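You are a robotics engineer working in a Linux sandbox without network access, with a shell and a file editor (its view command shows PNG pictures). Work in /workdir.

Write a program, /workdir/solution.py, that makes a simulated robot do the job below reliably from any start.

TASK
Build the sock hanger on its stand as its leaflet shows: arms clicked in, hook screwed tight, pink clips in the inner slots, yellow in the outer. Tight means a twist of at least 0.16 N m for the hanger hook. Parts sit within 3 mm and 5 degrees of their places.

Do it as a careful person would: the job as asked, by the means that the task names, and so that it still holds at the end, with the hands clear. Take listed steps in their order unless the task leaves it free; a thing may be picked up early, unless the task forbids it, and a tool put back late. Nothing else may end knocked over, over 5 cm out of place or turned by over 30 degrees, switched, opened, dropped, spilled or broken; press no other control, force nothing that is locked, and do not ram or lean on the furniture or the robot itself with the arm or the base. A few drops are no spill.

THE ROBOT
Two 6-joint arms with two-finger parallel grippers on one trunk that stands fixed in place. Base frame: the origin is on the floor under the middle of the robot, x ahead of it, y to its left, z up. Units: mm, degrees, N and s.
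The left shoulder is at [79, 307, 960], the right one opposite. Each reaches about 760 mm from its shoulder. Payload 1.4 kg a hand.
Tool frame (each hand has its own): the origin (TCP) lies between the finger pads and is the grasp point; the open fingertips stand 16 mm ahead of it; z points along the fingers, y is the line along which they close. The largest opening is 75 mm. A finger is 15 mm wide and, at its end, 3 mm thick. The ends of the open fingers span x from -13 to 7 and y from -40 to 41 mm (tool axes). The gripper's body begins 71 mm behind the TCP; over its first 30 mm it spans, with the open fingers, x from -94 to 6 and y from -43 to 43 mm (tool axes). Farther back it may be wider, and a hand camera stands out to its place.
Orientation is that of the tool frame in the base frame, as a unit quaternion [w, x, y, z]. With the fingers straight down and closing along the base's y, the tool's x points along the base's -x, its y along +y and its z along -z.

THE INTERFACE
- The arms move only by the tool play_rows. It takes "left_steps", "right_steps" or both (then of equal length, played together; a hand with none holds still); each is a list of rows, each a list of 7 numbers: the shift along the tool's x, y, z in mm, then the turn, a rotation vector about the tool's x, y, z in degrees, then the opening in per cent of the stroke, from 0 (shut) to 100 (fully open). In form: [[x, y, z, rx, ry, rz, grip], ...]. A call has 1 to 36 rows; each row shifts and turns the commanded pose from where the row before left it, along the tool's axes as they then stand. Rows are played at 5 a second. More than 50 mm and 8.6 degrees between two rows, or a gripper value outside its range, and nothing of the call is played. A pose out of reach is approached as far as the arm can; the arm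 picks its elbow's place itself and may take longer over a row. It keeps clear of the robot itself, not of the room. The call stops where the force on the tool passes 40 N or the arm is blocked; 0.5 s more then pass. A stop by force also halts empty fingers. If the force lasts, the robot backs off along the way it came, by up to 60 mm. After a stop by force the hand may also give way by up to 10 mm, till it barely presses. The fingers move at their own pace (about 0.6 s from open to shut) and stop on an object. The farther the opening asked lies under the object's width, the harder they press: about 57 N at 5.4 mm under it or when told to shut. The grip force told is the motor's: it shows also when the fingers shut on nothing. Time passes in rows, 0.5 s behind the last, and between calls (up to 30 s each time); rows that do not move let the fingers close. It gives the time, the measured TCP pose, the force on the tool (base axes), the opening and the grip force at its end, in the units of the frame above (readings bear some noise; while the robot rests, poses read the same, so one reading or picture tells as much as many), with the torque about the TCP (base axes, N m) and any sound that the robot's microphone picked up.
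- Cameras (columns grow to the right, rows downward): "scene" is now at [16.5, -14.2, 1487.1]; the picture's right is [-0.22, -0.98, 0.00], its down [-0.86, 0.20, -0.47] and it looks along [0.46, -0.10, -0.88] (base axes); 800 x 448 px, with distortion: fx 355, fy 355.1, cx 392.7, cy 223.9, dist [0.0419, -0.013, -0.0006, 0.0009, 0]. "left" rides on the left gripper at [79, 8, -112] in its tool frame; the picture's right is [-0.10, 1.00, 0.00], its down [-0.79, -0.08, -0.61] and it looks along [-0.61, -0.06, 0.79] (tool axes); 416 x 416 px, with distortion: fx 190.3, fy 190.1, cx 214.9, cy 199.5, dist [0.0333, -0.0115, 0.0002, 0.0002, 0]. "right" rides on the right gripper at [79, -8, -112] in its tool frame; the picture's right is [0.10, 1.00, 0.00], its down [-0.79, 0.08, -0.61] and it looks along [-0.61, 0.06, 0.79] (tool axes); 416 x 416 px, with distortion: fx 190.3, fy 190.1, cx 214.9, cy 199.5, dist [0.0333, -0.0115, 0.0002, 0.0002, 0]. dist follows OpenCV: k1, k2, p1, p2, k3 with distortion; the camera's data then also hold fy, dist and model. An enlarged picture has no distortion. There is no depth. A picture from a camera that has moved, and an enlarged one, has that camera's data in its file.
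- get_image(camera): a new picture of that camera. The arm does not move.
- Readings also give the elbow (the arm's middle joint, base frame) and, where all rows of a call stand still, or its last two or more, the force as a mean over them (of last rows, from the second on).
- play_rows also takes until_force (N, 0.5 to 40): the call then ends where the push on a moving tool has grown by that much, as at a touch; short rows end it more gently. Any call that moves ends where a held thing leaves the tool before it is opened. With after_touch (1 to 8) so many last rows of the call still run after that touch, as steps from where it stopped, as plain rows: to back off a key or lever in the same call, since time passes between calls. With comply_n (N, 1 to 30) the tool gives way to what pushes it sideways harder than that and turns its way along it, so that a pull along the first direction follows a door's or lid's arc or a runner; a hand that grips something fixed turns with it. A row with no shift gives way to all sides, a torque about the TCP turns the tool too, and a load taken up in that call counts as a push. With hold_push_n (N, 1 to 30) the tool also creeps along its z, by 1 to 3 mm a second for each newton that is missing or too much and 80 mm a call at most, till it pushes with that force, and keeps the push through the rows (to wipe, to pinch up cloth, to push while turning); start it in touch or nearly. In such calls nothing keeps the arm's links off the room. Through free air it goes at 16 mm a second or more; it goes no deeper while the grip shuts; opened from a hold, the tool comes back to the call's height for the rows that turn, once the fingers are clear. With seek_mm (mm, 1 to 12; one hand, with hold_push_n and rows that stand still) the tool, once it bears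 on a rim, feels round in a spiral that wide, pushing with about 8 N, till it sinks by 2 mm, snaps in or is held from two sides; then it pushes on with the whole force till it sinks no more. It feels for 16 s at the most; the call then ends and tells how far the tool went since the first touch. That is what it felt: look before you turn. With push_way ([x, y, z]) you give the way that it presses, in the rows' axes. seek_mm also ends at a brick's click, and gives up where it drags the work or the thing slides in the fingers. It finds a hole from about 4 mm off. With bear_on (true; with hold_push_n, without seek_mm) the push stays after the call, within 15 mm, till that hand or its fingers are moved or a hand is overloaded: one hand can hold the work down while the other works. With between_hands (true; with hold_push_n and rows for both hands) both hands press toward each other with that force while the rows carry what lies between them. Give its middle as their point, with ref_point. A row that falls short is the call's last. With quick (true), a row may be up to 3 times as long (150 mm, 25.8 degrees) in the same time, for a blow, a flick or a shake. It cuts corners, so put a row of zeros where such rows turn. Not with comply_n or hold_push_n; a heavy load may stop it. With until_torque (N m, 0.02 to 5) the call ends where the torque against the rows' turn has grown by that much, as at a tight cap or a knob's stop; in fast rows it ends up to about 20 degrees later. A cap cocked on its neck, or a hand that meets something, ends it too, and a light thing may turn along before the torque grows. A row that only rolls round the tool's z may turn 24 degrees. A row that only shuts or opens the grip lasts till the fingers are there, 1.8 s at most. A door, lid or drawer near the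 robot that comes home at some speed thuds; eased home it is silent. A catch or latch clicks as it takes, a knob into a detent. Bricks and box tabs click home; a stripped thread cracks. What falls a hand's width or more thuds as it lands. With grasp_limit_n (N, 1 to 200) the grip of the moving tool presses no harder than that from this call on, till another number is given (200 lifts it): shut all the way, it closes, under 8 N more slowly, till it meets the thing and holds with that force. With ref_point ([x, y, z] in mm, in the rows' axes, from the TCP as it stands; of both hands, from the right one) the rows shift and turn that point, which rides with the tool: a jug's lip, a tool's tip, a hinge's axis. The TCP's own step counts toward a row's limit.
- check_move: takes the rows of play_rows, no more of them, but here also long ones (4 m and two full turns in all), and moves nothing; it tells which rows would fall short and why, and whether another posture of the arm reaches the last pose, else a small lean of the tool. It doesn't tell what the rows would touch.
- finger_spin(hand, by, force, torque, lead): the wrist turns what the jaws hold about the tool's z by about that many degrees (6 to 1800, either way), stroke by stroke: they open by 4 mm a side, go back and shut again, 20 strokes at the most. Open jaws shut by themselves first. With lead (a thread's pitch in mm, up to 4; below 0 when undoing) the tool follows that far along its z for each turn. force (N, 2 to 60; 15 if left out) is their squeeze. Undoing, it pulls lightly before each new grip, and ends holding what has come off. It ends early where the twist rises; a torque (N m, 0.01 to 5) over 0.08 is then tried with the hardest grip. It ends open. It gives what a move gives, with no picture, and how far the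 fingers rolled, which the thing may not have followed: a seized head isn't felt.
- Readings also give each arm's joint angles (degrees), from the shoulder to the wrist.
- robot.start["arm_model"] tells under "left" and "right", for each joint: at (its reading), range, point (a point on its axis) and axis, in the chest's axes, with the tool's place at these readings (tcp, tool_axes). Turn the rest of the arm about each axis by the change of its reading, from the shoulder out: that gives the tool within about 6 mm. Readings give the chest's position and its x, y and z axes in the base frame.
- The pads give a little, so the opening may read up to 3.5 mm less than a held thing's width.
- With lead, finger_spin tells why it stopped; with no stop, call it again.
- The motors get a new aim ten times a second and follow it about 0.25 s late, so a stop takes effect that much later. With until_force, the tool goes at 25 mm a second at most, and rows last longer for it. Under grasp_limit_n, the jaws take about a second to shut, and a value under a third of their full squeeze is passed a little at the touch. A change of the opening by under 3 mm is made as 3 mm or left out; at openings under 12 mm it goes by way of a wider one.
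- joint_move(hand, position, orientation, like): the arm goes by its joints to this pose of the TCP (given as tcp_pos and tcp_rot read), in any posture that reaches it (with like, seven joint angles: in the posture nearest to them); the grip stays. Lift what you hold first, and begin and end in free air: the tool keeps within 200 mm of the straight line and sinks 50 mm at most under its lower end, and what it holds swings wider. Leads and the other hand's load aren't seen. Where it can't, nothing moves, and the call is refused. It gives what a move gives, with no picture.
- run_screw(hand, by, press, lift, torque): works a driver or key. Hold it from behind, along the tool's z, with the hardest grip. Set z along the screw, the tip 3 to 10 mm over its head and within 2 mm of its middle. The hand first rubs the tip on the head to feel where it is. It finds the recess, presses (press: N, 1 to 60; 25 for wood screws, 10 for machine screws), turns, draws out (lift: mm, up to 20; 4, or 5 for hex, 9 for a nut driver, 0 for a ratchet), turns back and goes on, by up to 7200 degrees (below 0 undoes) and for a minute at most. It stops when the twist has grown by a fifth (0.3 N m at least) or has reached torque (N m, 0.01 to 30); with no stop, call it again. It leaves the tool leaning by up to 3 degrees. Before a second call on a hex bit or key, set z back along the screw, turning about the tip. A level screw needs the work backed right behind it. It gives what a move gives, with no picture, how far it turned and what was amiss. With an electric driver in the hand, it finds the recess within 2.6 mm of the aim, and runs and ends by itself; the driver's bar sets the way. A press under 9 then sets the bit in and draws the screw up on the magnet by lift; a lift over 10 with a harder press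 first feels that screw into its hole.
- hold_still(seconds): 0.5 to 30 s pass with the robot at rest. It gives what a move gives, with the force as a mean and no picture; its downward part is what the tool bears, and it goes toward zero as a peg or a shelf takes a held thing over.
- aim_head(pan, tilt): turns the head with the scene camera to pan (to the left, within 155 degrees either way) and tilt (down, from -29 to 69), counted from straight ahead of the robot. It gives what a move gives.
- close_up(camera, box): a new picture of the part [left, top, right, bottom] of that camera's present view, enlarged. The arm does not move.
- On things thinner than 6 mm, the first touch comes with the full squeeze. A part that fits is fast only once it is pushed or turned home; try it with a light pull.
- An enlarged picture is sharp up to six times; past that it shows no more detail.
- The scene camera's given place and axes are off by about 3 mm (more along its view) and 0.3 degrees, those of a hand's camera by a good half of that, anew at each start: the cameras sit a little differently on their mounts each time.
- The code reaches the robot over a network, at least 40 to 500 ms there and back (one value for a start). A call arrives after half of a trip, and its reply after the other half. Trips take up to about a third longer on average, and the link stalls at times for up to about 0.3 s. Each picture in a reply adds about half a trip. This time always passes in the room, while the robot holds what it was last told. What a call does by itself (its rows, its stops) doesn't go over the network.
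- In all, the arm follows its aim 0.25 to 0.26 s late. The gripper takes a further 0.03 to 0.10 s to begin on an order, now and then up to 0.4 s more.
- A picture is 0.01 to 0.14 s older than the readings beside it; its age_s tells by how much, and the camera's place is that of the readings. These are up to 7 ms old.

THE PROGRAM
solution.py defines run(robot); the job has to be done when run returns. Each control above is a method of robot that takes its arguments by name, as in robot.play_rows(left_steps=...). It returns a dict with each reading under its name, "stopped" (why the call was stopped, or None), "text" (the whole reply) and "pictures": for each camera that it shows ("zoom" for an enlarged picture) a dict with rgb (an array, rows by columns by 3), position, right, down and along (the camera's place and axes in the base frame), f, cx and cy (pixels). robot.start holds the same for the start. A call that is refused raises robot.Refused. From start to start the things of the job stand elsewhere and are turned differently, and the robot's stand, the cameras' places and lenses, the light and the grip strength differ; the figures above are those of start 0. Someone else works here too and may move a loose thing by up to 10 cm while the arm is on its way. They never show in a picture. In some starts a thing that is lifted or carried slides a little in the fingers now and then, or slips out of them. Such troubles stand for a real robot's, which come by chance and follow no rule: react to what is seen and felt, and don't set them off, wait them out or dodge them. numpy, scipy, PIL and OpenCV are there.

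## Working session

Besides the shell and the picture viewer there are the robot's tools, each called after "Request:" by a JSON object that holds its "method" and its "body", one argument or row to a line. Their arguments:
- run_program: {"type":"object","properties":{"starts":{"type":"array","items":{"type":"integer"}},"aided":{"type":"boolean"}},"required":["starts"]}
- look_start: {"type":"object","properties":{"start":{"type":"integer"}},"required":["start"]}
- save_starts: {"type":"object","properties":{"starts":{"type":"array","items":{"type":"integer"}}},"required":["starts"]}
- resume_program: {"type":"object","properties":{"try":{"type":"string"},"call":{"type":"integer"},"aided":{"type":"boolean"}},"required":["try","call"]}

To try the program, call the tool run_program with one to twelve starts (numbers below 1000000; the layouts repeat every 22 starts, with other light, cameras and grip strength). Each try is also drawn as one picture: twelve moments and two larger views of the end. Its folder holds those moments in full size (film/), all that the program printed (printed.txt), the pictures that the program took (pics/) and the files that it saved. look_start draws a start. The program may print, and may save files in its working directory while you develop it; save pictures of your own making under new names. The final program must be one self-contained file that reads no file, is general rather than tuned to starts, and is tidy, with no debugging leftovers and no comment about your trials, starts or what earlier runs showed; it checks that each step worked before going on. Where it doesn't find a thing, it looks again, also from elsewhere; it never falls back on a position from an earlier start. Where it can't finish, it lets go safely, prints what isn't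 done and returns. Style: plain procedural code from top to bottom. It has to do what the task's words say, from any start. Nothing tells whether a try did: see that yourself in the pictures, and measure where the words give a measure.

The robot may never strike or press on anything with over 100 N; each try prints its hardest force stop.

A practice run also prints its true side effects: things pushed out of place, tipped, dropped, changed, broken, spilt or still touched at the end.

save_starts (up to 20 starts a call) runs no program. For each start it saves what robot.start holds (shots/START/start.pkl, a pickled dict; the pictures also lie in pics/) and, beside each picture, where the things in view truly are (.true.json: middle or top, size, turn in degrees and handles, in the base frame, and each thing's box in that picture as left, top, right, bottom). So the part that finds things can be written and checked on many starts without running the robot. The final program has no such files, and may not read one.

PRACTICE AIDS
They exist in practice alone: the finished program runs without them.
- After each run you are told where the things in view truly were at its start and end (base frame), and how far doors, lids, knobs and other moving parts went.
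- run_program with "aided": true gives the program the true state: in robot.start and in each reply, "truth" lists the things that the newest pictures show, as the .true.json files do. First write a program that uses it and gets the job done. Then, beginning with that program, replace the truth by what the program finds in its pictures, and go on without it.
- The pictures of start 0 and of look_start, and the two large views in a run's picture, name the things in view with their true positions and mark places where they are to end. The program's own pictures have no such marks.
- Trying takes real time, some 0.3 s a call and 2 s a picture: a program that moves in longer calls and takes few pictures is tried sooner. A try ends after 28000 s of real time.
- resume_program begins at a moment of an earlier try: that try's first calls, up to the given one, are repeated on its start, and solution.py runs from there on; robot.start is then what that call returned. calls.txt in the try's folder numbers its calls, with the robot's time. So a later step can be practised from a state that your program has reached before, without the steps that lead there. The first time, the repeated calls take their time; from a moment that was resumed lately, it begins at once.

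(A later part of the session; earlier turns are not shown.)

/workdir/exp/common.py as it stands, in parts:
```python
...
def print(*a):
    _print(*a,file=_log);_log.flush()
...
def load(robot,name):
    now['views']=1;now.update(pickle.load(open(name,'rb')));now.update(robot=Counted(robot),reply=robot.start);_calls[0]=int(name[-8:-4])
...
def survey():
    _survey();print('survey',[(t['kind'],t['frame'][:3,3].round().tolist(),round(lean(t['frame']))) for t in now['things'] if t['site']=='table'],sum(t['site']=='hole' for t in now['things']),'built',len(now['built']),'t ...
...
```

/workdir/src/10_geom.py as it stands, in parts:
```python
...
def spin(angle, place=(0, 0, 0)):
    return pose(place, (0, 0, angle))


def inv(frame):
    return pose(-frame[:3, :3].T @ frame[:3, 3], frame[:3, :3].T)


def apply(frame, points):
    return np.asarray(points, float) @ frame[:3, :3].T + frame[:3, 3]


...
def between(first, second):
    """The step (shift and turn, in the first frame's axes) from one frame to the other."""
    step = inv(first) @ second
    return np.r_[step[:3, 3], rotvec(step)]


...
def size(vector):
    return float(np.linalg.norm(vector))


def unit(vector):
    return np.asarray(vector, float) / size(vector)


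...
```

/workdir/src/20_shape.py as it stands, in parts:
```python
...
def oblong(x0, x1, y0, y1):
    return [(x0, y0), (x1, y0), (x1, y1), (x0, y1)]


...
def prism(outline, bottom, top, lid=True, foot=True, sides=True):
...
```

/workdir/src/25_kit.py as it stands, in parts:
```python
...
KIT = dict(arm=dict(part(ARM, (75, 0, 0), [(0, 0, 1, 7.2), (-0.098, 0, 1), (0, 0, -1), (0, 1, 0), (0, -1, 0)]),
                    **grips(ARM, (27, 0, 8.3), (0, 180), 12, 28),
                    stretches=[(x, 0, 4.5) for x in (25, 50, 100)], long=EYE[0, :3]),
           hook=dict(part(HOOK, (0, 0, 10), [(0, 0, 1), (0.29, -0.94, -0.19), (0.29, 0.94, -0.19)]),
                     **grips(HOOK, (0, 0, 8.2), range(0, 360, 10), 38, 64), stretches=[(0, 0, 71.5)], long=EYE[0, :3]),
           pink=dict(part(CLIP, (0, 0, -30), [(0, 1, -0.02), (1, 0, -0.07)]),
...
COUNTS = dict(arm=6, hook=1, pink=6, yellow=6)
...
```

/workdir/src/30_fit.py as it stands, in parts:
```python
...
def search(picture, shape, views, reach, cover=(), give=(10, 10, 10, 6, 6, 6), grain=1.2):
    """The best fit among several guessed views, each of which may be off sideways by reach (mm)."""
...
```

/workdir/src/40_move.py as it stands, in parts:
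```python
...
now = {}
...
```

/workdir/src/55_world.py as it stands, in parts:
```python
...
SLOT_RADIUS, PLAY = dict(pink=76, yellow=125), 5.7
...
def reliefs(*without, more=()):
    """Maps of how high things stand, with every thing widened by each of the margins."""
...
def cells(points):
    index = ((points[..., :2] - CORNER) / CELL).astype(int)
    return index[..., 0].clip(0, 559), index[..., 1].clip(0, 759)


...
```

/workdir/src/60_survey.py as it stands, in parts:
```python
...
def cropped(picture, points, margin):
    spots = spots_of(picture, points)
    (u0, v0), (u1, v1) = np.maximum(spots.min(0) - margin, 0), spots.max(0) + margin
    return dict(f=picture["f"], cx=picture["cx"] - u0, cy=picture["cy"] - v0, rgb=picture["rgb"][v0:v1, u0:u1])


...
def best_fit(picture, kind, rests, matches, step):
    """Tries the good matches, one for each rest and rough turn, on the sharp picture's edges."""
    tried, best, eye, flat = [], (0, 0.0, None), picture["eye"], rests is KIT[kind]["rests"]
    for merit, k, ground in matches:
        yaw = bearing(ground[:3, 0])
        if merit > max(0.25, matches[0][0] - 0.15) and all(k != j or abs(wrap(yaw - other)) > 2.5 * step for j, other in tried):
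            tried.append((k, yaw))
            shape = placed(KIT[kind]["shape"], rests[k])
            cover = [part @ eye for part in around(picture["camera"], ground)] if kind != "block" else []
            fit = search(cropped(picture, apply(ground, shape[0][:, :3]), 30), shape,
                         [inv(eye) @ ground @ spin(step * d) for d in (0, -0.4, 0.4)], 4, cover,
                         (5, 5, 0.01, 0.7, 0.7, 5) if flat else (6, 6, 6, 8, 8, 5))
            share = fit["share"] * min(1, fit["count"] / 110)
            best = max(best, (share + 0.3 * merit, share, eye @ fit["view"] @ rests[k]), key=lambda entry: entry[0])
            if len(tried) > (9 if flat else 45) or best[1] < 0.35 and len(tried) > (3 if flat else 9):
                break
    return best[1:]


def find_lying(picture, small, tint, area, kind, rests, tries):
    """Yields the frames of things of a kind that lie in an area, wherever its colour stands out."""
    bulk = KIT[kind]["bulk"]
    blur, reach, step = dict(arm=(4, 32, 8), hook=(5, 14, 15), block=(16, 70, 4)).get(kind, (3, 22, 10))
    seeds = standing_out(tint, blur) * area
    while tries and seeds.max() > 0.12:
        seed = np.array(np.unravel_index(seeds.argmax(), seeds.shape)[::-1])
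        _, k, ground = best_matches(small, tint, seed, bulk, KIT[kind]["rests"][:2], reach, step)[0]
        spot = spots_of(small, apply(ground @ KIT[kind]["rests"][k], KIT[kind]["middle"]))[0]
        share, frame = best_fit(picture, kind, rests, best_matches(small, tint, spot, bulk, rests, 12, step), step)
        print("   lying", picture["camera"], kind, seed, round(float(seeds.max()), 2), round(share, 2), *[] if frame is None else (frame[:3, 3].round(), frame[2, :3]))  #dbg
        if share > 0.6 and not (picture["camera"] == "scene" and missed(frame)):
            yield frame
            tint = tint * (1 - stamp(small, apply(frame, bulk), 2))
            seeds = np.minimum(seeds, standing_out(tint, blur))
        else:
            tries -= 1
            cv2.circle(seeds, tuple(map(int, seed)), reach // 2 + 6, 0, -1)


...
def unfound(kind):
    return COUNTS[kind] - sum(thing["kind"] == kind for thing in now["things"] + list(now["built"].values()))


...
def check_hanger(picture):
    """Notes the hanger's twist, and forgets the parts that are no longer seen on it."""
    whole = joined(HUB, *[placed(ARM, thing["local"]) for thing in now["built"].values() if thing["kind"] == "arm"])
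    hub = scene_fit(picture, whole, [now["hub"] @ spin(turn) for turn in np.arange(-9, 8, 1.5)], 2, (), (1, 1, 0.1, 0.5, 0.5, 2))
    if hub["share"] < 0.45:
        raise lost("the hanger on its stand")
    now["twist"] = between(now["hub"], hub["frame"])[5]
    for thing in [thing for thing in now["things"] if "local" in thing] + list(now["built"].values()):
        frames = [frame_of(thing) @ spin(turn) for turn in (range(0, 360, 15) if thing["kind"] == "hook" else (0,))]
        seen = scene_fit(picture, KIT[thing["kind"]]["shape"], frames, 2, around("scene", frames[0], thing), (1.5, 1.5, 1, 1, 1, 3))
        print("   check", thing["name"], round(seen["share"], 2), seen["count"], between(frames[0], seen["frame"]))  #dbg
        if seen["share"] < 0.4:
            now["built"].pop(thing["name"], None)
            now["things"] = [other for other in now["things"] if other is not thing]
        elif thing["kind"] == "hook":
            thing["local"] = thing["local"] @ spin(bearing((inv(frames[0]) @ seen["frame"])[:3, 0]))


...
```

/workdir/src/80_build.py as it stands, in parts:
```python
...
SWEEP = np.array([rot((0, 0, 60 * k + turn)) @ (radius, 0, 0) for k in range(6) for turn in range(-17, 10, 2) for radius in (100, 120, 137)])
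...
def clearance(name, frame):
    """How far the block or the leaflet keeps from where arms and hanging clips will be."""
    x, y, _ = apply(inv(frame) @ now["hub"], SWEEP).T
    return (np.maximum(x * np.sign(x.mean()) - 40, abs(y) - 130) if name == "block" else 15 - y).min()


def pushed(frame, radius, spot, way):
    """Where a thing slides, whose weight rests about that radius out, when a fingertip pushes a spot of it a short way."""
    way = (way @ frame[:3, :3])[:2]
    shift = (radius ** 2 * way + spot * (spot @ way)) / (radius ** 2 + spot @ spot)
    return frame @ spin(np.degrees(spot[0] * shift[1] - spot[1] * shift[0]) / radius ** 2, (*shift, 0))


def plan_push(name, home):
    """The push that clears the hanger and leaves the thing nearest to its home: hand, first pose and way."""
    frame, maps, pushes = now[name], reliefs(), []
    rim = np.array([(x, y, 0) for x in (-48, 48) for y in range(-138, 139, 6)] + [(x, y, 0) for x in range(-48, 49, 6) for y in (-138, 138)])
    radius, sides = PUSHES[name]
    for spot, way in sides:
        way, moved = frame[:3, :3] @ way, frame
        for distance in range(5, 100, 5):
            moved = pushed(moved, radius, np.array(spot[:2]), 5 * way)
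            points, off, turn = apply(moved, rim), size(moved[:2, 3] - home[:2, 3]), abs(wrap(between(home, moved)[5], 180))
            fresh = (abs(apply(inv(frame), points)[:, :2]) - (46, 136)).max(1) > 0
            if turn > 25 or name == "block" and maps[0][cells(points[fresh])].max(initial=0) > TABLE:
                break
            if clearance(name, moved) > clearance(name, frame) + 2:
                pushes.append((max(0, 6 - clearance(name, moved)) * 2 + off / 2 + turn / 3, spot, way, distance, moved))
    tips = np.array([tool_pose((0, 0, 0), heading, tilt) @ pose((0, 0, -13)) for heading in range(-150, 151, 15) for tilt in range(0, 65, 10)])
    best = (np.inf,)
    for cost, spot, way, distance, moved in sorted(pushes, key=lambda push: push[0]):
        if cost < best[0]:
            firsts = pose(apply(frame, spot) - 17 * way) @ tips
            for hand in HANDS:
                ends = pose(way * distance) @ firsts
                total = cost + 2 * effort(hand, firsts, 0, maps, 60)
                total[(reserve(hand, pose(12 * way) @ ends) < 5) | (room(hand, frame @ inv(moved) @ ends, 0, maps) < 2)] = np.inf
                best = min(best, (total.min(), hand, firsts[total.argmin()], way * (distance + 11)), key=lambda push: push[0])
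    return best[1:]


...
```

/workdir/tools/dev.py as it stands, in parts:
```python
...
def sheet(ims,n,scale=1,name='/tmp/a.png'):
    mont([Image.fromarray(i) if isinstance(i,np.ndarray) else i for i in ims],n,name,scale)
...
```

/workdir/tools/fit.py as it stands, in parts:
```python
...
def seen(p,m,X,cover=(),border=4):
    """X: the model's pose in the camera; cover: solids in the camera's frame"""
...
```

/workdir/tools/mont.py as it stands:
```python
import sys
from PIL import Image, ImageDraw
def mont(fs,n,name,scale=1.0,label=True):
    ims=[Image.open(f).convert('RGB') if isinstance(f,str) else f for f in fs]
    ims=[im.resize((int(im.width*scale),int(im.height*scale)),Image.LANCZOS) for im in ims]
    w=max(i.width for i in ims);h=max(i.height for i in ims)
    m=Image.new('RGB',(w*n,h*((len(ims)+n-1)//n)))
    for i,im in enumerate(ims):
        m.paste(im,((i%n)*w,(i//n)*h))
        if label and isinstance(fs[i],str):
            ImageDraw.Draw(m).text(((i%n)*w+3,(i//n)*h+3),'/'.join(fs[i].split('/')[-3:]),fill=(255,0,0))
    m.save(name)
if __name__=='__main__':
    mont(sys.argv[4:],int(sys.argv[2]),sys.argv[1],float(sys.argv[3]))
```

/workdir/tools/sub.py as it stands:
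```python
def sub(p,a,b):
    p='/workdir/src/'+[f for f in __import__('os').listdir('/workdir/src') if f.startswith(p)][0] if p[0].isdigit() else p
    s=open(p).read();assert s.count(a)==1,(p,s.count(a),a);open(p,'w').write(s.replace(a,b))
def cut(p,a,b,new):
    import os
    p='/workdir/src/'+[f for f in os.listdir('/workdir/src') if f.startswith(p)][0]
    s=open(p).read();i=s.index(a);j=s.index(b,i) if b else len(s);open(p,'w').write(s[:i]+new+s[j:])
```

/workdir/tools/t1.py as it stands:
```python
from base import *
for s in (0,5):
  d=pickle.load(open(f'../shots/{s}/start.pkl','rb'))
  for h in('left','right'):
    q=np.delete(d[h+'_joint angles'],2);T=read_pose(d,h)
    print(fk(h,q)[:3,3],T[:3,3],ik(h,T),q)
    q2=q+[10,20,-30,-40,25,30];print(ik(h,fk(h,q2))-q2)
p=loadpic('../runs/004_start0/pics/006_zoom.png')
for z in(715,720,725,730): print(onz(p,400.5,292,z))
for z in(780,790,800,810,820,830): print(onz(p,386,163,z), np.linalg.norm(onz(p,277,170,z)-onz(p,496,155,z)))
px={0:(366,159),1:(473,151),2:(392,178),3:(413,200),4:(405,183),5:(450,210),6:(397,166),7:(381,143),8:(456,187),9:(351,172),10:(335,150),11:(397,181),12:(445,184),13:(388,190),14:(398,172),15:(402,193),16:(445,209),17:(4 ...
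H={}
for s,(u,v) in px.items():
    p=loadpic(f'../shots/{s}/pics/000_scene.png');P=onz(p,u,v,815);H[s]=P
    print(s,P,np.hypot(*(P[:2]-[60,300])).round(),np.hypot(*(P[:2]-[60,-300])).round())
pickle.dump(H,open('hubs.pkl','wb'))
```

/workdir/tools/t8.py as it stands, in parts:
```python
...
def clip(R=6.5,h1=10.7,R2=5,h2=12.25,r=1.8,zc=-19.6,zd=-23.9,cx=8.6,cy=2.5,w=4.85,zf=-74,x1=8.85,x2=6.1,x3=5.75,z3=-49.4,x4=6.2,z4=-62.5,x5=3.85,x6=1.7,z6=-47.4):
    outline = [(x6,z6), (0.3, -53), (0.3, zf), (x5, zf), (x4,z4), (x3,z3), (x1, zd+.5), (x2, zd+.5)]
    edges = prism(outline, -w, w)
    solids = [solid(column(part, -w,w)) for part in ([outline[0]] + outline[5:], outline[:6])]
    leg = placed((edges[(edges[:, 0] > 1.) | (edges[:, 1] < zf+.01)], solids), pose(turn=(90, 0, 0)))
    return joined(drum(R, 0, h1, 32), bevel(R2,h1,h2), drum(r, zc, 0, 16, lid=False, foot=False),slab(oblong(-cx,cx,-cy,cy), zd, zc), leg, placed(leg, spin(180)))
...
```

View /tmp/a.png

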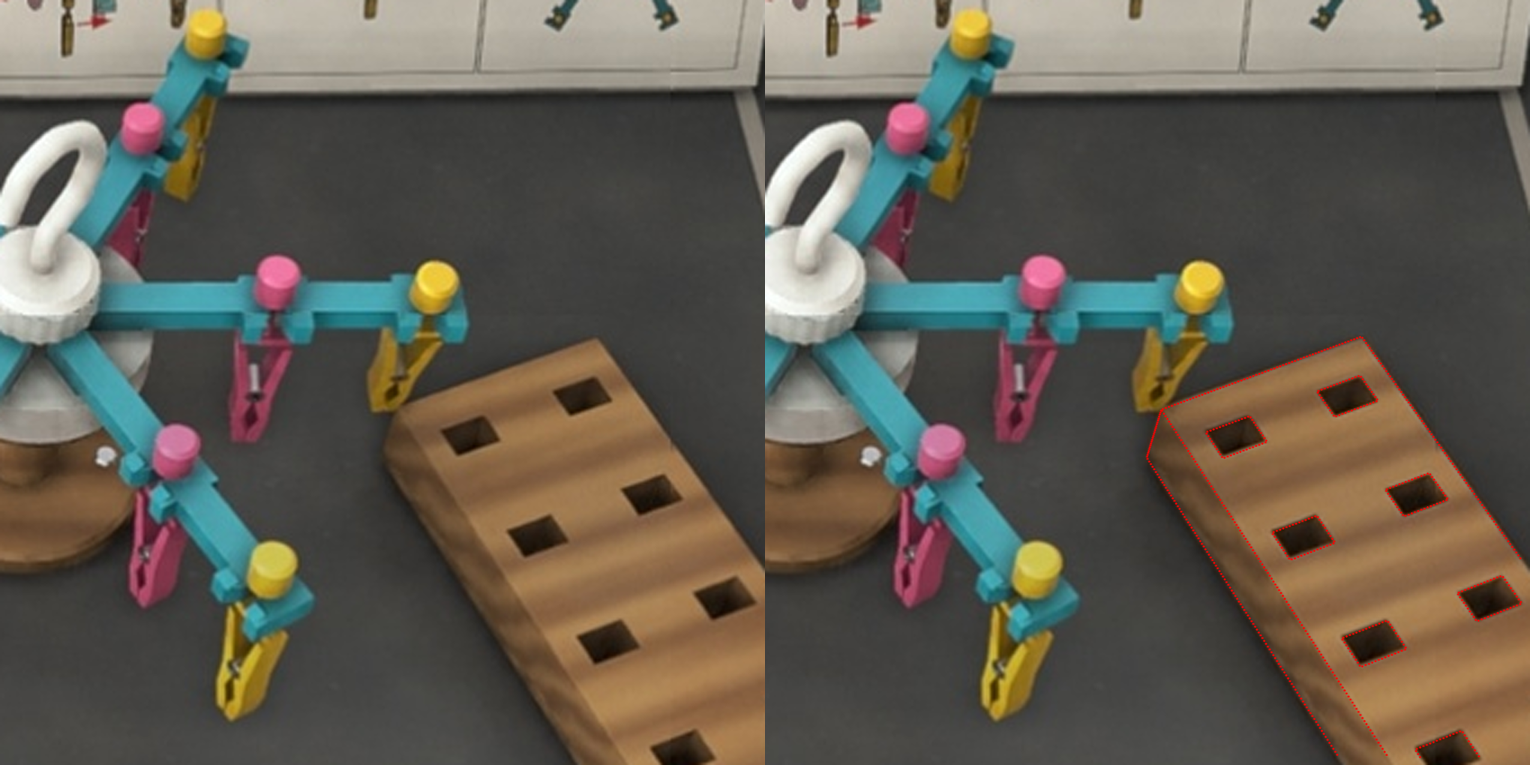

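```bash
cd /workdir; sed -n '1,20p' runs/041_start9/log.txt | cut -c1-200; grep -h -m2 "^block" runs/03[79]*/log.txt runs/04*/log.txt /dev/null -H | cut -c6-70
```

```text
   leaflet 0.88 741 [-28.27   1.51  -2.35  -0.    -0.    -0.25]
   lying scene block [488 164] 0.44 0.83 [ 462. -288.  719.] [0.02 0.02 1.  ]
   lying scene arm [343 264] 0.4 0.9 [280.  81. 737.] [0. 0. 1.]
   lying scene arm [337 241] 0.34 0.91 [326.  94. 737.] [0.   0.01 1.  ]
   lying scene arm [320 163] 0.33 0.92 [466. 132. 737.] [-0.    0.01  1.  ]
   lying scene arm [320 163] 0.33 0.93 [512. 144. 738.] [-0.    0.01  1.  ]
   lying scene arm [332 220] 0.32 0.91 [373. 107. 738.] [-0.    0.01  1.  ]
   lying scene arm [328 200] 0.29 0.92 [420. 119. 737.] [-0.    0.01  1.  ]
   lying scene hook [319 115] 0.46 0.87 [672. 130. 719.] [0.   0.01 1.  ]
survey [('arm', [280.0, 81.0, 737.0], 0), ('arm', [326.0, 94.0, 737.0], 0), ('arm', [466.0, 132.0, 737.0], 1), ('arm', [512.0, 144.0, 738.0], 1), ('arm', [373.0, 107.0, 738.0], 0), ('arm', [420.0, 119
leaflet 61.9 [0. 0. 0.]
block -6.7 [0. 0. 0.]
--- call 51 real 84
60.0 arm table [420. 119. 737.] left -> table None via  40 19 [13.1, 6.3, 0.0, 0.0, 0.2, 6.2]
   way 18 [1012, 931, 913, 915, 914, 912, 871, 791] 2.0
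   fit 1 find l 0.9 385 [ 1.38  0.69  1.75 -0.53  0.66 -0.2 ]
   fit 2 find l 0.86 277 [ 0.7   0.52 -0.56  0.11 -0.48  0.02]
   fit 3 in_hand l 0.83 110 [-1.11  0.19  0.02 -0.05  0.46  0.03]
   way 57 [798, 819, 819, 819, 819, 799, 799, 800] 2.0
   fit 4 in_hand l 0.86 104 [ 0.55  0.25 -0.13  0.36 -0.17 -0.29]
037_start0/log.txt:block 44.5 [0. 0. 0.]
037_start0/log.txt:block 44.5 [0. 0. 0.]
037_start10/log.txt:block -73.5 [0. 0. 0.]
037_start10/log.txt:block -37.6 [ 41.06  -6.7  165.25]
037_start12/log.txt:block -41.0 [0. 0. 0.]
037_start12/log.txt:block 3.6 [ 37.29  -3.12 172.19]
037_start16/log.txt:block -4.9 [0. 0. 0.]
037_start16/log.txt:block -4.3 [ 0.29  7.84 -0.46]
037_start2/log.txt:block -2.1 [0. 0. 0.]
037_start2/log.txt:block 5.3 [  3.97   0.33 178.46]
037_start5/log.txt:block 42.3 [0. 0. 0.]
037_start5/log.txt:block 42.3 [0. 0. 0.]
039_start1/log.txt:block 2.5 [0. 0. 0.]
039_start1/log.txt:block 2.5 [0. 0. 0.]
039_start10/log.txt:block -73.3 [0. 0. 0.]
039_start10/log.txt:block -37.7 [-40.73   5.89 165.61]
039_start14/log.txt:block 31.6 [0. 0. 0.]
039_start14/log.txt:block 31.6 [0. 0. 0.]
039_start18/log.txt:block -14.1 [0. 0. 0.]
039_start18/log.txt:block 2.0 [-11.88   0.52 174.77]
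039_start3/log.txt:block 24.1 [0. 0. 0.]
039_start3/log.txt:block 24.1 [0. 0. 0.]
039_start5/log.txt:block 42.1 [0. 0. 0.]
039_start5/log.txt:block 42.1 [0. 0. 0.]
039_start7/log.txt:block -7.1 [0. 0. 0.]
039_start7/log.txt:block -2.1 [  3.39   0.55 179.07]
039_start8/log.txt:block -50.8 [0. 0. 0.]
039_start8/log.txt:block -31.1 [ -21.79   -2.46 -171.7 ]
040_start0/log.txt:block 44.2 [0. 0. 0.]
040_start0/log.txt:block 44.2 [0. 0. 0.]
040_start12/log.txt:block -41.0 [0. 0. 0.]
040_start12/log.txt:block 3.2 [ 35.7   -3.93 170.85]
040_start13/log.txt:block 58.3 [0. 0. 0.]
040_start13/log.txt:block 58.3 [0. 0. 0.]
040_start15/log.txt:block -11.4 [0. 0. 0.]
040_start15/log.txt:block 5.4 [-18.44  -3.01   5.73]
040_start16/log.txt:block -4.8 [0. 0. 0.]
040_start16/log.txt:block -4.3 [ 0.3  -7.66 -0.67]
040_start4/log.txt:block 6.1 [0. 0. 0.]
040_start4/log.txt:block 6.1 [0. 0. 0.]
040_start6/log.txt:block 65.4 [0. 0. 0.]
040_start6/log.txt:block 65.4 [0. 0. 0.]
040_start9/log.txt:block -6.7 [0. 0. 0.]
040_start9/log.txt:block -6.7 [0. 0. 0.]
041_start0/log.txt:block 44.2 [0. 0. 0.]
041_start0/log.txt:block 44.2 [0. 0. 0.]
041_start12/log.txt:block -40.9 [0. 0. 0.]
041_start12/log.txt:block 2.6 [-36.11   3.23  -7.82]
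041_start13/log.txt:block 58.3 [0. 0. 0.]
041_start13/log.txt:block 58.3 [0. 0. 0.]
041_start15/log.txt:block -11.4 [0. 0. 0.]
041_start15/log.txt:block 6.0 [ -18.96   -3.11 -174.04]
041_start16/log.txt:block -4.9 [0. 0. 0.]
041_start16/log.txt:block -4.4 [ 1.39 13.7  -2.6 ]
041_start4/log.txt:block 6.1 [0. 0. 0.]
041_start4/log.txt:block 6.2 [0. 0. 0.]
041_start6/log.txt:block 65.1 [0. 0. 0.]
041_start6/log.txt:block 65.1 [0. 0. 0.]
041_start9/log.txt:block -6.7 [0. 0. 0.]
041_start9/log.txt:block -6.7 [0. 0. 0.]
```

```bash
cd /workdir; cat > /tmp/z.py <<'E'
exec(open('/workdir/tools/dev.py').read())
ims=[]
for r in ('041_start9','041_start16','039_start7'):
    f=sorted(glob.glob(f'/workdir/runs/{r}/at*.pkl'))[0]
    now.clear();now.update(pickle.load(open(f,'rb')));print(r,clearance('block',now['block']))
    m=reliefs()
    im=cv2.applyColorMap(((m[0]-720)*2).clip(0,255).astype(np.uint8),cv2.COLORMAP_JET)
    im[cells(apply(now['hub'],SWEEP))]=255
    im=im[::-1,::-1][150:420,320:620,::-1]
    ims.append(cv2.resize(im,None,fx=2,fy=2,interpolation=cv2.INTER_NEAREST))
    pf=sorted(glob.glob(f'/workdir/runs/{r}/pano*.jpg'))[0]
    p=dict(now['pano'],rgb=cv2.imread(pf)[:,:,::-1].copy())
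    c=cropped(p,now['block'][None,:3,3],380)['rgb'];ims.append(cv2.resize(c,(600,540)))
sheet(ims[0::2]+ims[1::2],3,0.85)
E
python3 /tmp/z.py
```

```text
041_start9 -6.721011036913282
041_start16 -6.360813057450343
039_start7 1.4357653544912523Traceback (most recent call last):
  File "/tmp/z.py", line 12, in <module>
    p=dict(now['pano'],rgb=cv2.imread(pf)[:,:,::-1].copy())
           ~~~^^^^^^^^
KeyError: 'pano'
```

```bash
cd /workdir; sed -i "s/'039_start7'/'041_start15'/" /tmp/z.py; python3 /tmp/z.py
```

```text
041_start9 -6.721011036913282
041_start16 -6.360813057450343
041_start15 5.984161958052994
```

View /tmp/a.png

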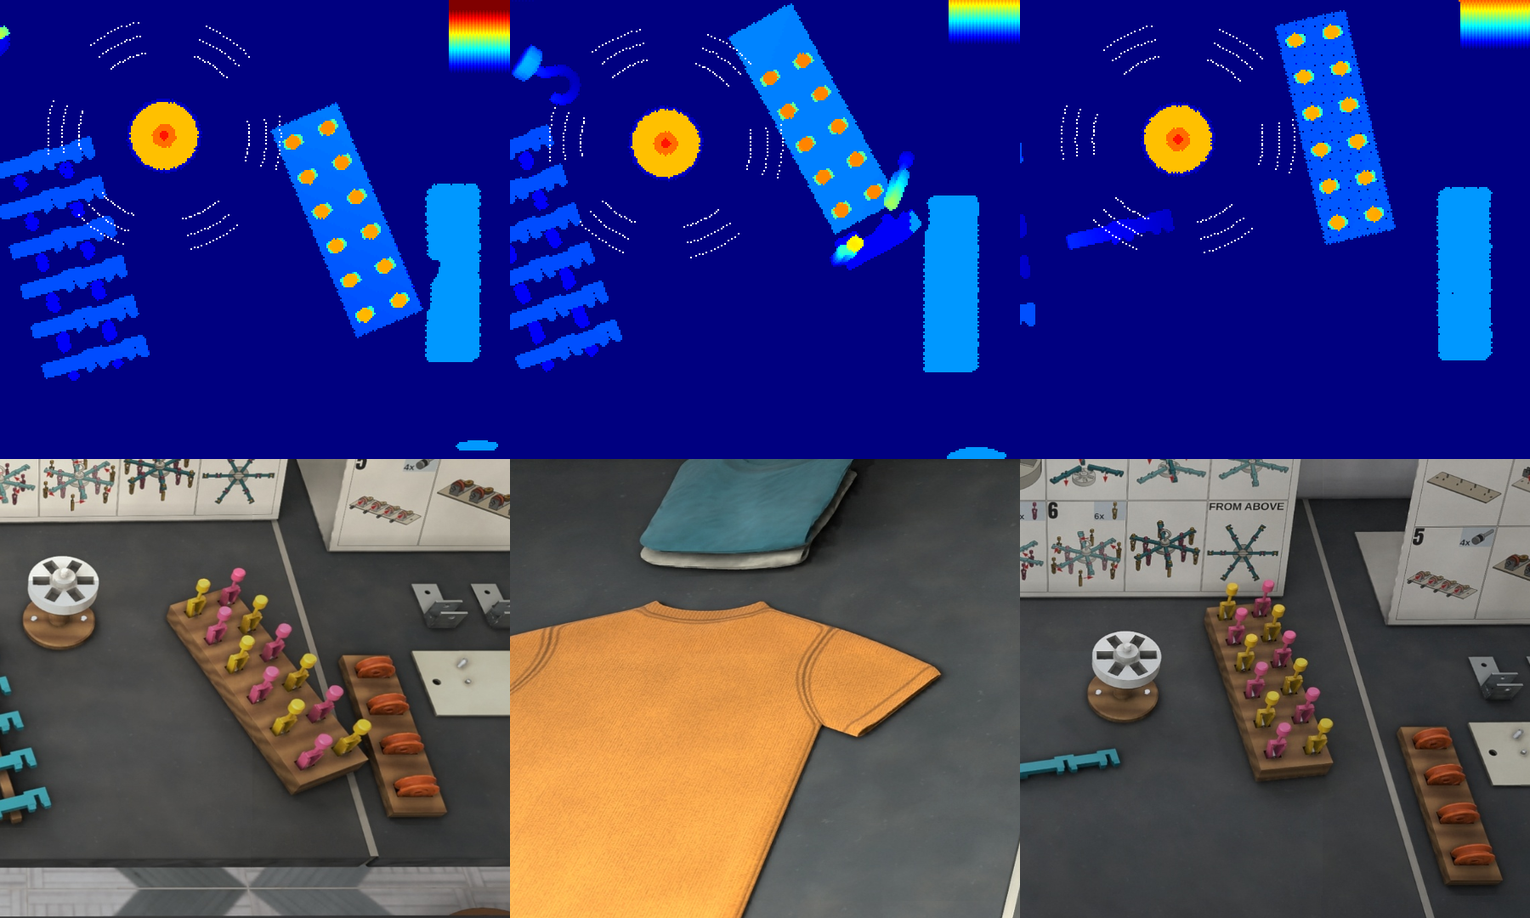

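```bash
cd /workdir; grep -h "lying scene block" runs/041_start16/log.txt | head -8; grep -h "lying scene block" runs/04[01]*/log.txt runs/039*/log.txt | sed 's/.*block \[[^]]*\]//' | awk '{printf "%.1f\n",$2}' | sort | uniq -c; echo; grep -h "^   check ('[py]" runs/04[01]*/log.txt runs/039*/log.txt | awk '{printf "%.1f\n",int($4*10)/10}' | sort | uniq -c;  grep "^   check ('[py]" runs/04[01]*/log.txt runs/039*/log.txt | awk '$5<0.69{print $1,$3,$4,$5}' | sort | uniq | awk '{k=$1$2$3; if(k!=p)print; p=k}'; cat /tmp/t1.py; ls runs/*/pano*.jpg | cut -d/ -f2 | uniq -c | tr '\n' ' '
```

```text
   lying scene block [488 134] 0.46 0.57 [ 549. -254.  718.] [-0.01  0.    1.  ]
   lying scene block [526 179] 0.41 0.85 [ 535. -261.  720.] [-0.    0.01  1.  ]
   lying scene block [486 132] 0.46 0.65 [ 547. -255.  718.] [ 0.01 -0.05  1.  ]
   lying scene block [486 132] 0.46 0.54 [ 556. -250.  718.] [-0.01 -0.01  1.  ]
   lying scene block [524 177] 0.42 0.84 [ 542. -257.  720.] [ 0.   -0.01  1.  ]
   lying scene block [487 131] 0.46 0.62 [ 580. -237.  722.] [-0.  0.  1.]
   lying scene block [487 131] 0.46 0.61 [ 580. -237.  722.] [-0.  0.  1.]
   lying scene block [521 172] 0.44 0.81 [ 544. -259.  719.] [0.   0.01 1.  ]
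      2 0.5
      6 0.6
      1 0.7
    172 0.8
     35 0.9
     28 1.0

      1 0.1
      2 0.2
      6 0.4
      5 0.5
     10 0.6
     41 0.7
    281 0.8
    386 0.9
runs/040_start15/log.txt: ('yellow', 0) 0.4
runs/041_start12/log.txt: ('pink', 2) 0.23
runs/041_start12/log.txt: ('yellow', 1) 0.2
runs/041_start12/log.txt: ('yellow', 5) 0.42
runs/041_start13/log.txt: ('pink', 5) 0.63
runs/041_start13/log.txt: ('yellow', 1) 0.11
runs/041_start9/log.txt: ('yellow', 4) 0.51
exec(open('/workdir/tools/dev.py').read())
park=lambda h:0
def look_again(s):print('suspects',s,[unfound(k) for k in COUNTS])
_p=print
for f in sys.argv[1:]:
    now.clear();now.update(pickle.load(open(f,'rb')));now['missed']=[];now['overview']['eye']=now['scene']
    P=dict(f=4*now['lens']['scene']['f'],cx=1120.,cy=460.,rgb=cv2.imread(f.replace('/sv','/pano')[:-3]+'jpg')[:,:,::-1].copy(),eye=now['scene'],camera='scene')
    panorama=lambda c:P
    L=[];print=lambda *a:L.append(a) if a[0]=='   lying' else _p(*a) if a[0]=='suspects' else 0
    t0=time.time();survey();_p(f,round(time.time()-t0,1),[(a[2][0],a[5]) for a in L])
      6 033_start0       7 033_start1       7 033_start10       8 033_start2       6 033_start4      12 033_start7       1 035_start11       2 035_start12       1 035_start13       1 035_start14       2 035_start15       3 035_start16       2 035_start17       2 035_start18       1 035_start19       2 035_start20       1 035_start21       3 036_start10       1 036_start5       2 036_start8       3 036_start9      12 037_start0      16 037_start10      10 037_start12      11 037_start16      10 037_start2      10 037_start5       5 038_start2       7 039_start1      12 039_start10       7 039_start14      10 039_start18       7 039_start3       9 039_start5       8 039_start7      10 039_start8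      21 040_start0      36 040_start12      18 040_start13      16 040_start15      33 040_start16      10 040_start4      27 040_start6       9 040_start9      14 041_start0      34 041_start12      15 041_start13      23 041_start15      49 041_start16      34 041_start4      17 041_start6      13 041_start9 
```

```bash
cd /workdir; cat > /tmp/e4.py <<'E'
exec(open('/workdir/tools/sub.py').read())
sub('60','''            fit = search(cropped(picture, apply(ground, shape[0][:, :3]), 30), shape,
                         [inv(eye) @ ground @ spin(step * d) for d in (0, -0.4, 0.4)], 4, cover,
''','''            views = [inv(eye) @ ground @ spin(step * d, (0, y, 0)) for d in (0, -0.4, 0.4) for y in shifts]
            fit = search(cropped(picture, apply(ground, shape[0][:, :3]), 30 + 2 * max(shifts)), shape, views, 4, cover,
''')
sub('60','''rests is KIT[kind]["rests"]
''','''rests is KIT[kind]["rests"]
    shifts = range(-48, 49, 8) if kind == "block" else (0,)
''')
sub('60','if share > 0.6 and not (','if share > (0.72 if kind == "block" else 0.6) and not (')
sub('60','''        if seen["share"] < 0.4:
''','''        if seen["share"] < (0.56 if thing["kind"] in SLOT_RADIUS else 0.4):
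''')
sub('80','''    rim = np.array([(x, y, 0) for x in (-48, 48) for y in range(-138, 139, 6)] + [(x, y, 0) for x in range(-48, 49, 6) for y in (-138, 138)])
''','''    rim = prism(oblong(-41, 41, -131, 131), 0, 1, foot=False, sides=False)[::3, :3]
''')
sub('80','- (46, 136))','- (45, 135))')
E
python3 /tmp/e4.py; cat > tools/pu.py <<'E'
exec(open('/workdir/tools/dev.py').read())
park=lambda h:0
_p=print
def look_again(s):
    if any(map(unfound,COUNTS)):_p('unfound',[unfound(k) for k in COUNTS])
def first(r):
    pf=sorted(glob.glob(f'/workdir/runs/{r}/pano*.jpg'))
    pf=[f for f in pf if cv2.imread(f).shape[1]>2000][0];f=pf.replace('/pano','/sv')[:-3]+'pkl'
    if not os.path.exists(f):f=sorted(glob.glob(f'/workdir/runs/{r}/*.pkl'))[0]
    now.clear();now.update(pickle.load(open(f,'rb')));now.update(missed=[],things=[],built={},twist=0,shunned=[],holding=None);now['overview']=dict(now.get('overview',now['lens']['scene']),eye=now['scene'])
    return dict(f=4*now['lens']['scene']['f'],cx=1120.,cy=460.,rgb=cv2.imread(pf)[:,:,::-1].copy(),eye=now['scene'],camera='scene') if 'pano' not in now else dict(now['pano'],rgb=cv2.imread(pf)[:,:,::-1].copy())
for r in sys.argv[1:]:
    P=first(r);panorama=lambda c:P
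    L=[];print=lambda *a:L.append(a) if a[0]=='   lying' else 0
    t0=time.time()
    try:survey()
    except Exception as e:_p(r,repr(e));continue
    out=[r,round(time.time()-t0),[a[5] for a in L if a[2]=='block'],round(clearance('leaflet',now['leaflet'])),round(clearance('block',now['block']),1)]
    home=now['block']
    for _ in range(5):
        if clearance('block',now['block'])>=1:break
        push=plan_push('block',home)
        if not push:out.append('NO PUSH');break
        hand,f0,way=push;F=now['block'];spot=apply(inv(F),apply(f0,(0,0,13))+17*unit(way));M=F
        for d in range(0,int(round(size(way)-11)),5):M=pushed(M,72,spot[:2],5*unit(way))
        for t in now['things']:
            if t['site']=='hole':t['frame']=M@inv(F)@t['frame']
        now['block']=M;out.append((hand[0],spot[:2].round().tolist(),round(size(way)-11),round(clearance('block',M)),round(size((M-home)[:2,3])),round(between(home,M)[5])))
    _p(*out)
E
(python3 tools/pu.py 041_start9 041_start16 040_start16 039_start7 039_start8 039_start10 041_start12 041_start15 039_start18 039_start1 > /tmp/o1 2>&1 &  python3 tools/pu.py 037_start2 035_start11 035_start17 035_start19 035_start20 035_start21 041_start4 039_start3 039_start14 039_start5 > /tmp/o2 2>&1; wait); cat /tmp/o1 /tmp/o2
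```

```text
041_start9 8 [0.86] 62 -7.5 ('r', [40.0, -90.0], 15, 7, 7, -5)
041_start16 7 [0.85] 53 -5.7 ('r', [-40.0, 30.0], 10, 6, 9, -2)
040_start16 8 [0.85] 52 -4.8 ('r', [40.0, -50.0], 10, 6, 8, -3)
039_start7 11 [0.19, 0.8] 34 -7.1 ('l', [40.0, -40.0], 10, 6, 8, -3)
039_start8 7 [0.75] 34 -51.6 ('l', [40.0, 80.0], 25, -40, 13, 9) ('r', [40.0, 40.0], 50, -10, 53, 24) ('r', [40.0, -10.0], 15, 6, 68, 23)
039_start10 10 [0.84] 49 -73.3 ('r', [40.0, -50.0], 60, -38, 42, -21) ('r', [40.0, -10.0], 45, -17, 86, -25) ('l', [0.0, 130.0], 45, 5, 100, -25)
041_start12 8 [0.83] 51 -41.3 ('l', [40.0, -10.0], 45, 7, 44, -4)
041_start15 10 [0.83] 61 -11.4 ('r', [-40.0, -40.0], 25, 7, 20, 7)
039_start18 9 [0.86] -27 -13.8 ('r', [40.0, -110.0], 25, 6, 10, -9)
039_start1 10 [0.18, 0.8] 11 2.5
037_start2 9 [0.79] -1 -2.1 ('r', [40.0, -90.0], 10, 10, 5, -3)
035_start11 10 [0.84] 63 49.9
035_start17 7 [0.85] 73 -40.6 ('r', [-40.0, 10.0], 50, 10, 49, -5)
035_start19 8 [0.84] 52 39.3
035_start20 9 [0.82] 25 -47.0 ('l', [-40.0, 20.0], 50, 7, 47, -9)
035_start21 7 [0.79] 45 35.0
041_start4 8 [0.83] 32 6.2
039_start3 9 [0.83] 60 24.5
039_start14 7 [0.79] -14 32.2
039_start5 9 [0.75] -29 41.2
```

```bash
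cd /workdir; sed -i 's/(0.72 if kind == "block"/(0.66 if kind == "block"/' src/60_survey.py; grep -v "^   lying scene\(.*pink\|.*block\|.*hook\)\|^   check\|^   leaflet\|^leaflet\|^block\|^   way [0-9][0-9]\? \|^---\|placed.* 0\.[0-4]" runs/041_start0/log.txt | grep -v "lying scene arm.* 0.9[0-9]* \[" | sed 's/  */ /g;s/\. / /g;s/\.0,/,/g' | cut -c1-200 | sed -n '8,95p'
```

```text
 fit 5 find r 0.89 254 [-0.39 1.36 -0.14 0.76 -0.69 -0.06]
104.8 arm table [416 -86 733.] right -> pocket ('arm', 0) 30 30 [6, 5, 0, 0, 0.4, 6.2]
 fit 6 find r 0.94 369 [ 0.74 -0.37 -2.22 -1.18 0.6 0 ]
 fit 7 find r 0.92 307 [ 1.7 -0.01 -0.14 0.39 -0.08 -0.03]
 settle 3 [-0.92 1.12 -0.39 0.05 -0.1 0.02] 27
 fit 8 in_hand r 0.95 94 [ 0.14 -0.1 1.38 0.11 0.05 0.3 ]
DROP travel r t 139.7 [540.82 -43.67 910.26] F [-5.5 -2.2 -0.8] op 0.0 
Setback: forced arm travel
survey [('arm', [425, 19, 729.0], 179), ('arm', [349, 204, 737.0], 1), ('arm', [539, 223, 737.0], 1), ('arm', [396, 209, 737.0], 1), ('arm', [444, 214, 737.0], 1), ('arm', [492, 218, 737.0], 1), ('hoo
149.0 fetch arm [425 19 729.] 179 left 9.8 -> [359 -62 844.] 65 [25 -0 1.] [-0 -0.67] [ 0 -0.39]
 fit 9 find l 0.87 331 [ 1.57 0.89 1.54 4.33 0.29 -0.05]
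 fit 10 find l 0.88 195 [-1 1.33 0.09 0.37 0.04 0.12]
 fit 11 in_hand l 1.0 55 [-0.23 0.11 0.49 0.22 0.22 -0.92]
 way 133 [774, 854, 876, 900, 902, 856, 854, 866, 888, 861] 4.0
 fit 12 in_hand l 0.82 57 [-0.29 -0.04 -0.06 0.09 -0.01 0.06]
 play#117 release l t 194.1 [359.3 -61.38 823.92] F [-0.9 0.5 1.4] op 30.0 ['heard: thud']
survey [('arm', [407, 1, 733.0], 5), ('arm', [349, 204, 737.0], 1), ('arm', [539, 223, 737.0], 1), ('arm', [396, 209, 737.0], 1), ('arm', [444, 214, 737.0], 1), ('arm', [492, 218, 737.0], 1), ('hook',
205.6 arm table [539 223 737.] left -> table None via 40 4 [14.5, 7.5, 0, 0, 0.4, 6.2]
 fit 13 find l 0.95 311 [-0.89 0.59 0.72 0.08 0.76 0.07]
 fit 14 find l 0.89 259 [-0.29 0.07 -0.07 -0.02 0.06 0.02]
 fit 15 in_hand l 0.9 72 [ 1.61 0.11 1.9 0.03 -0.27 0.3 ]
 fit 16 in_hand l 0.88 78 [-0.08 0.2 -0.57 -0.11 -0.52 -0.23]
 fit 17 find l 0.93 337 [-0.7 -2.02 0.52 -0.08 0.08 0.18]
250.3 arm table [364 210 734.] right -> pocket ('arm', 0) 30 50 [9.3, 7.5, 0, 0, 0.4, 6.2]
 fit 18 find r 0.79 344 [-0.84 1.1 -2.26 0.28 -0.3 0.05]
 fit 19 find r 0.84 217 [ 0.99 0.32 0.38 -0.76 0.06 0.06]
 fit 20 in_hand r 0.82 83 [ 0.28 0.03 -0.98 0.99 0.16 0.26]
 fit 21 in_hand r 0.77 71 [-0.35 -0.01 0.12 0.24 0.1 -0.03]
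 fit 22 see_hub r 0.85 600 [ 0.82 1.75 -0.01 -0.02 0.06 0.24]
 settle 5 [ 1.48 -0.59 -0.37 0.01 0.33 0.02] 63
 fit 23 see_hub r 0.88 581 [ 0.85 1.64 -0.31 0.03 0.03 -0.24]
DROP place r t 295.9 [569.22 -56.93 836.88] F [-0.3 -0.7 1.5] op 20.8 
Setback: forced arm place
 lying scene arm [399 109] 0.44 0.0
 lying scene arm [417 0] 0.17 0.0
 lying scene arm [366 14] 0.15 0.45 [981 -89 736.] [0 0 1.]
 lying scene arm [388 12] 0.12 0.45 [981 -89 736.] [0 0 1.]
 arrival 6.2
 lying left arm [180 135] 0.37 0.5 [ 634 -153 758.] [-0.1 -0.97 -0.21]
 lying left arm [178 157] 0.3 0.57 [ 637 -175 743.] [-0.11 0.98 0.16]
 lying right arm [127 146] 0.29 0.58 [622 -21 719.] [ 0.59 0.56 -0.58]
 lying left arm [172 162] 0.13 0.73 [ 719 -107 739.] [-0.04 0.99 0.12]
survey [('arm', [407, 1, 732.0], 5), ('arm', [349, 204, 737.0], 1), ('arm', [492, 218, 737.0], 1), ('arm', [396, 209, 737.0], 1), ('arm', [444, 214, 737.0], 1), ('hook', [618, 106, 742.0], 101), ('arm
416.6 arm table [444 214 737.] left -> table None via 40 4 [20.5, 7.5, 0, 0, 0.4, 6.2]
 fit 24 find l 0.95 349 [-1.18 1.33 1.06 -0.35 0.87 0.28]
 fit 25 find l 0.89 267 [-1.4 0.71 -0.11 0.35 -0.1 0.08]
 fit 26 in_hand l 0.91 78 [ 1.43 0.57 -0.14 0.8 0.18 -0.21]
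 fit 27 in_hand l 0.9 81 [-0.05 0.11 -0.63 0.05 -0.57 -0.01]
 fit 28 find l 0.89 332 [-0.93 0.15 -0.04 0.51 -0.14 0.25]
467.1 arm table [362 212 733.] right -> pocket ('arm', 0) 30 50 [15.3, 7.5, 0, 0, 0.4, 6.2]
 fit 29 find r 0.78 344 [-1.98 0.98 -1.89 -0.22 0 -0.14]
 fit 30 find r 0.81 216 [ 0.51 -0.16 0.25 -0.71 0.19 0.29]
 fit 31 in_hand r 0.81 70 [ 0.86 -0.44 1.31 0.01 -0.37 0.6 ]
 arrival 8.1
 fit 32 in_hand r 0.71 66 [ 0.18 0.27 -0.23 -0.45 -0.04 -0.25]
 fit 33 see_hub r 0.9 598 [ 0.05 1.26 -1.3 0.07 0.26 0.18]
 play#285 settle r t 504.7 [580.38 -54.21 853.31] F [-2.9 -1.9 19.8] op 10.8 
 play#286 settle r t 505.6 [572.7 -56.64 846.49] F [-3.4 -3.5 21.8] op 10.8 
 play#287 settle r t 506.6 [573.93 -56.84 846.27] F [-4.1 -1.6 23.6] op 10.8 
 settle 5 [ 9.38 0.27 0.4 -0.03 1.62 0.12] 63
 fit 34 see_hub r 0.27 582 [-0.51 1.68 0.24 0.39 1.19 -1.11]
 fit 35 see_hub r 0.25 594 [ -0.02 0.98 -6.23 -0.64 0.46 -13.69]
Setback: the hand's camera does not make out the hub
 play#290 free_hands r t 508.2 [562.07 -62 846.46] F [-5.9 -4.4 23.6] op 10.8 
Setback: the right hand met something on its way
 lying scene arm [374 284] 0.45 0.83 [271 -18 734.] [-0.1 -0 0.99]
 lying scene arm [383 125] 0.28 0.29 [ 722 -107 734.] [0 1 0.]
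 lying scene arm [400 111] 0.23 0.22 [679 -74 730.] [-0 1 -0.]
 lying scene arm [418 0] 0.18 0.0
 lying scene arm [366 14] 0.15 0.46 [981 -89 736.] [0 0 1.]
 lying scene arm [388 12] 0.12 0.46 [981 -89 736.] [0 0 1.]
 lying left arm [149 74] 0.41 0.52 [637 -17 711.] [ 0.89 0.18 -0.42]
 lying left arm [136 95] 0.38 0.61 [ 644 -161 743.] [-0.11 0.97 0.21]
survey [('arm', [492, 218, 737.0], 1), ('arm', [407, 1, 733.0], 5), ('arm', [271, -18, 734.0], 6), ('arm', [349, 204, 737.0], 1), ('arm', [396, 209, 737.0], 1), ('hook', [618, 106, 742.0], 101), ('arm
551.4 arm table [271 -18 734.] right -> pocket ('arm', 0) 5 30 25 [18.9, 7.6, 0, 0, 0.4, 6.2]
 fit 36 find r 0.87 344 [-0.55 0.76 -0.37 -0.09 0.06 0.28]
 fit 37 find r 0.81 269 [ 2.52 -0.42 -1.71 -0.78 -0.64 -0.19]
 fit 38 in_hand r 0.9 97 [ 0.07 -0.29 -1.04 -0.14 -0.1 0.68]
 fit 39 in_hand r 0.84 95 [ 0.43 0.17 -0.99 -0 -0.62 -0.29]
 fit 40 see_hub r 0.9 607 [ 2.1 0.04 0.35 -0.05 -0.01 -0.15]
 play#337 settle r t 615.6 [565.52 -60.54 845.82] F [-3.4 -1.8 19.4] op 10.8 
 play#338 settle r t 616.6 [575.03 -53.51 856.33] F [-12.2 -5.8 26.8] op 10.8 
 play#339 settle r t 617.6 [561.65 -61.62 836.9 ] F [-6.7 -2.1 26.9] op 10.8 
 settle 5 [-16.34 -1.04 -3.21 0.01 -4.02 0.28] -3
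 fit 41 see_hub r 0.17 547 [ 1.14 1.24 -3.8 0.24 0.4 -2.26]
 fit 42 see_hub r 0.92 582 [ -4.81 1.36 -12.7 0.17 4.58 -0.73]
Setback: the part sits so in the fingers that its place is out of reach
 play#343 free_hands r t 620.2 [568.21 -58.84 850.91] F [-8.2 -3.6 10.3] op 10.8 ["right hand out of reach, approached as far as the arm can: row 2 (row 2: the arm can't take that pose from this postu
```

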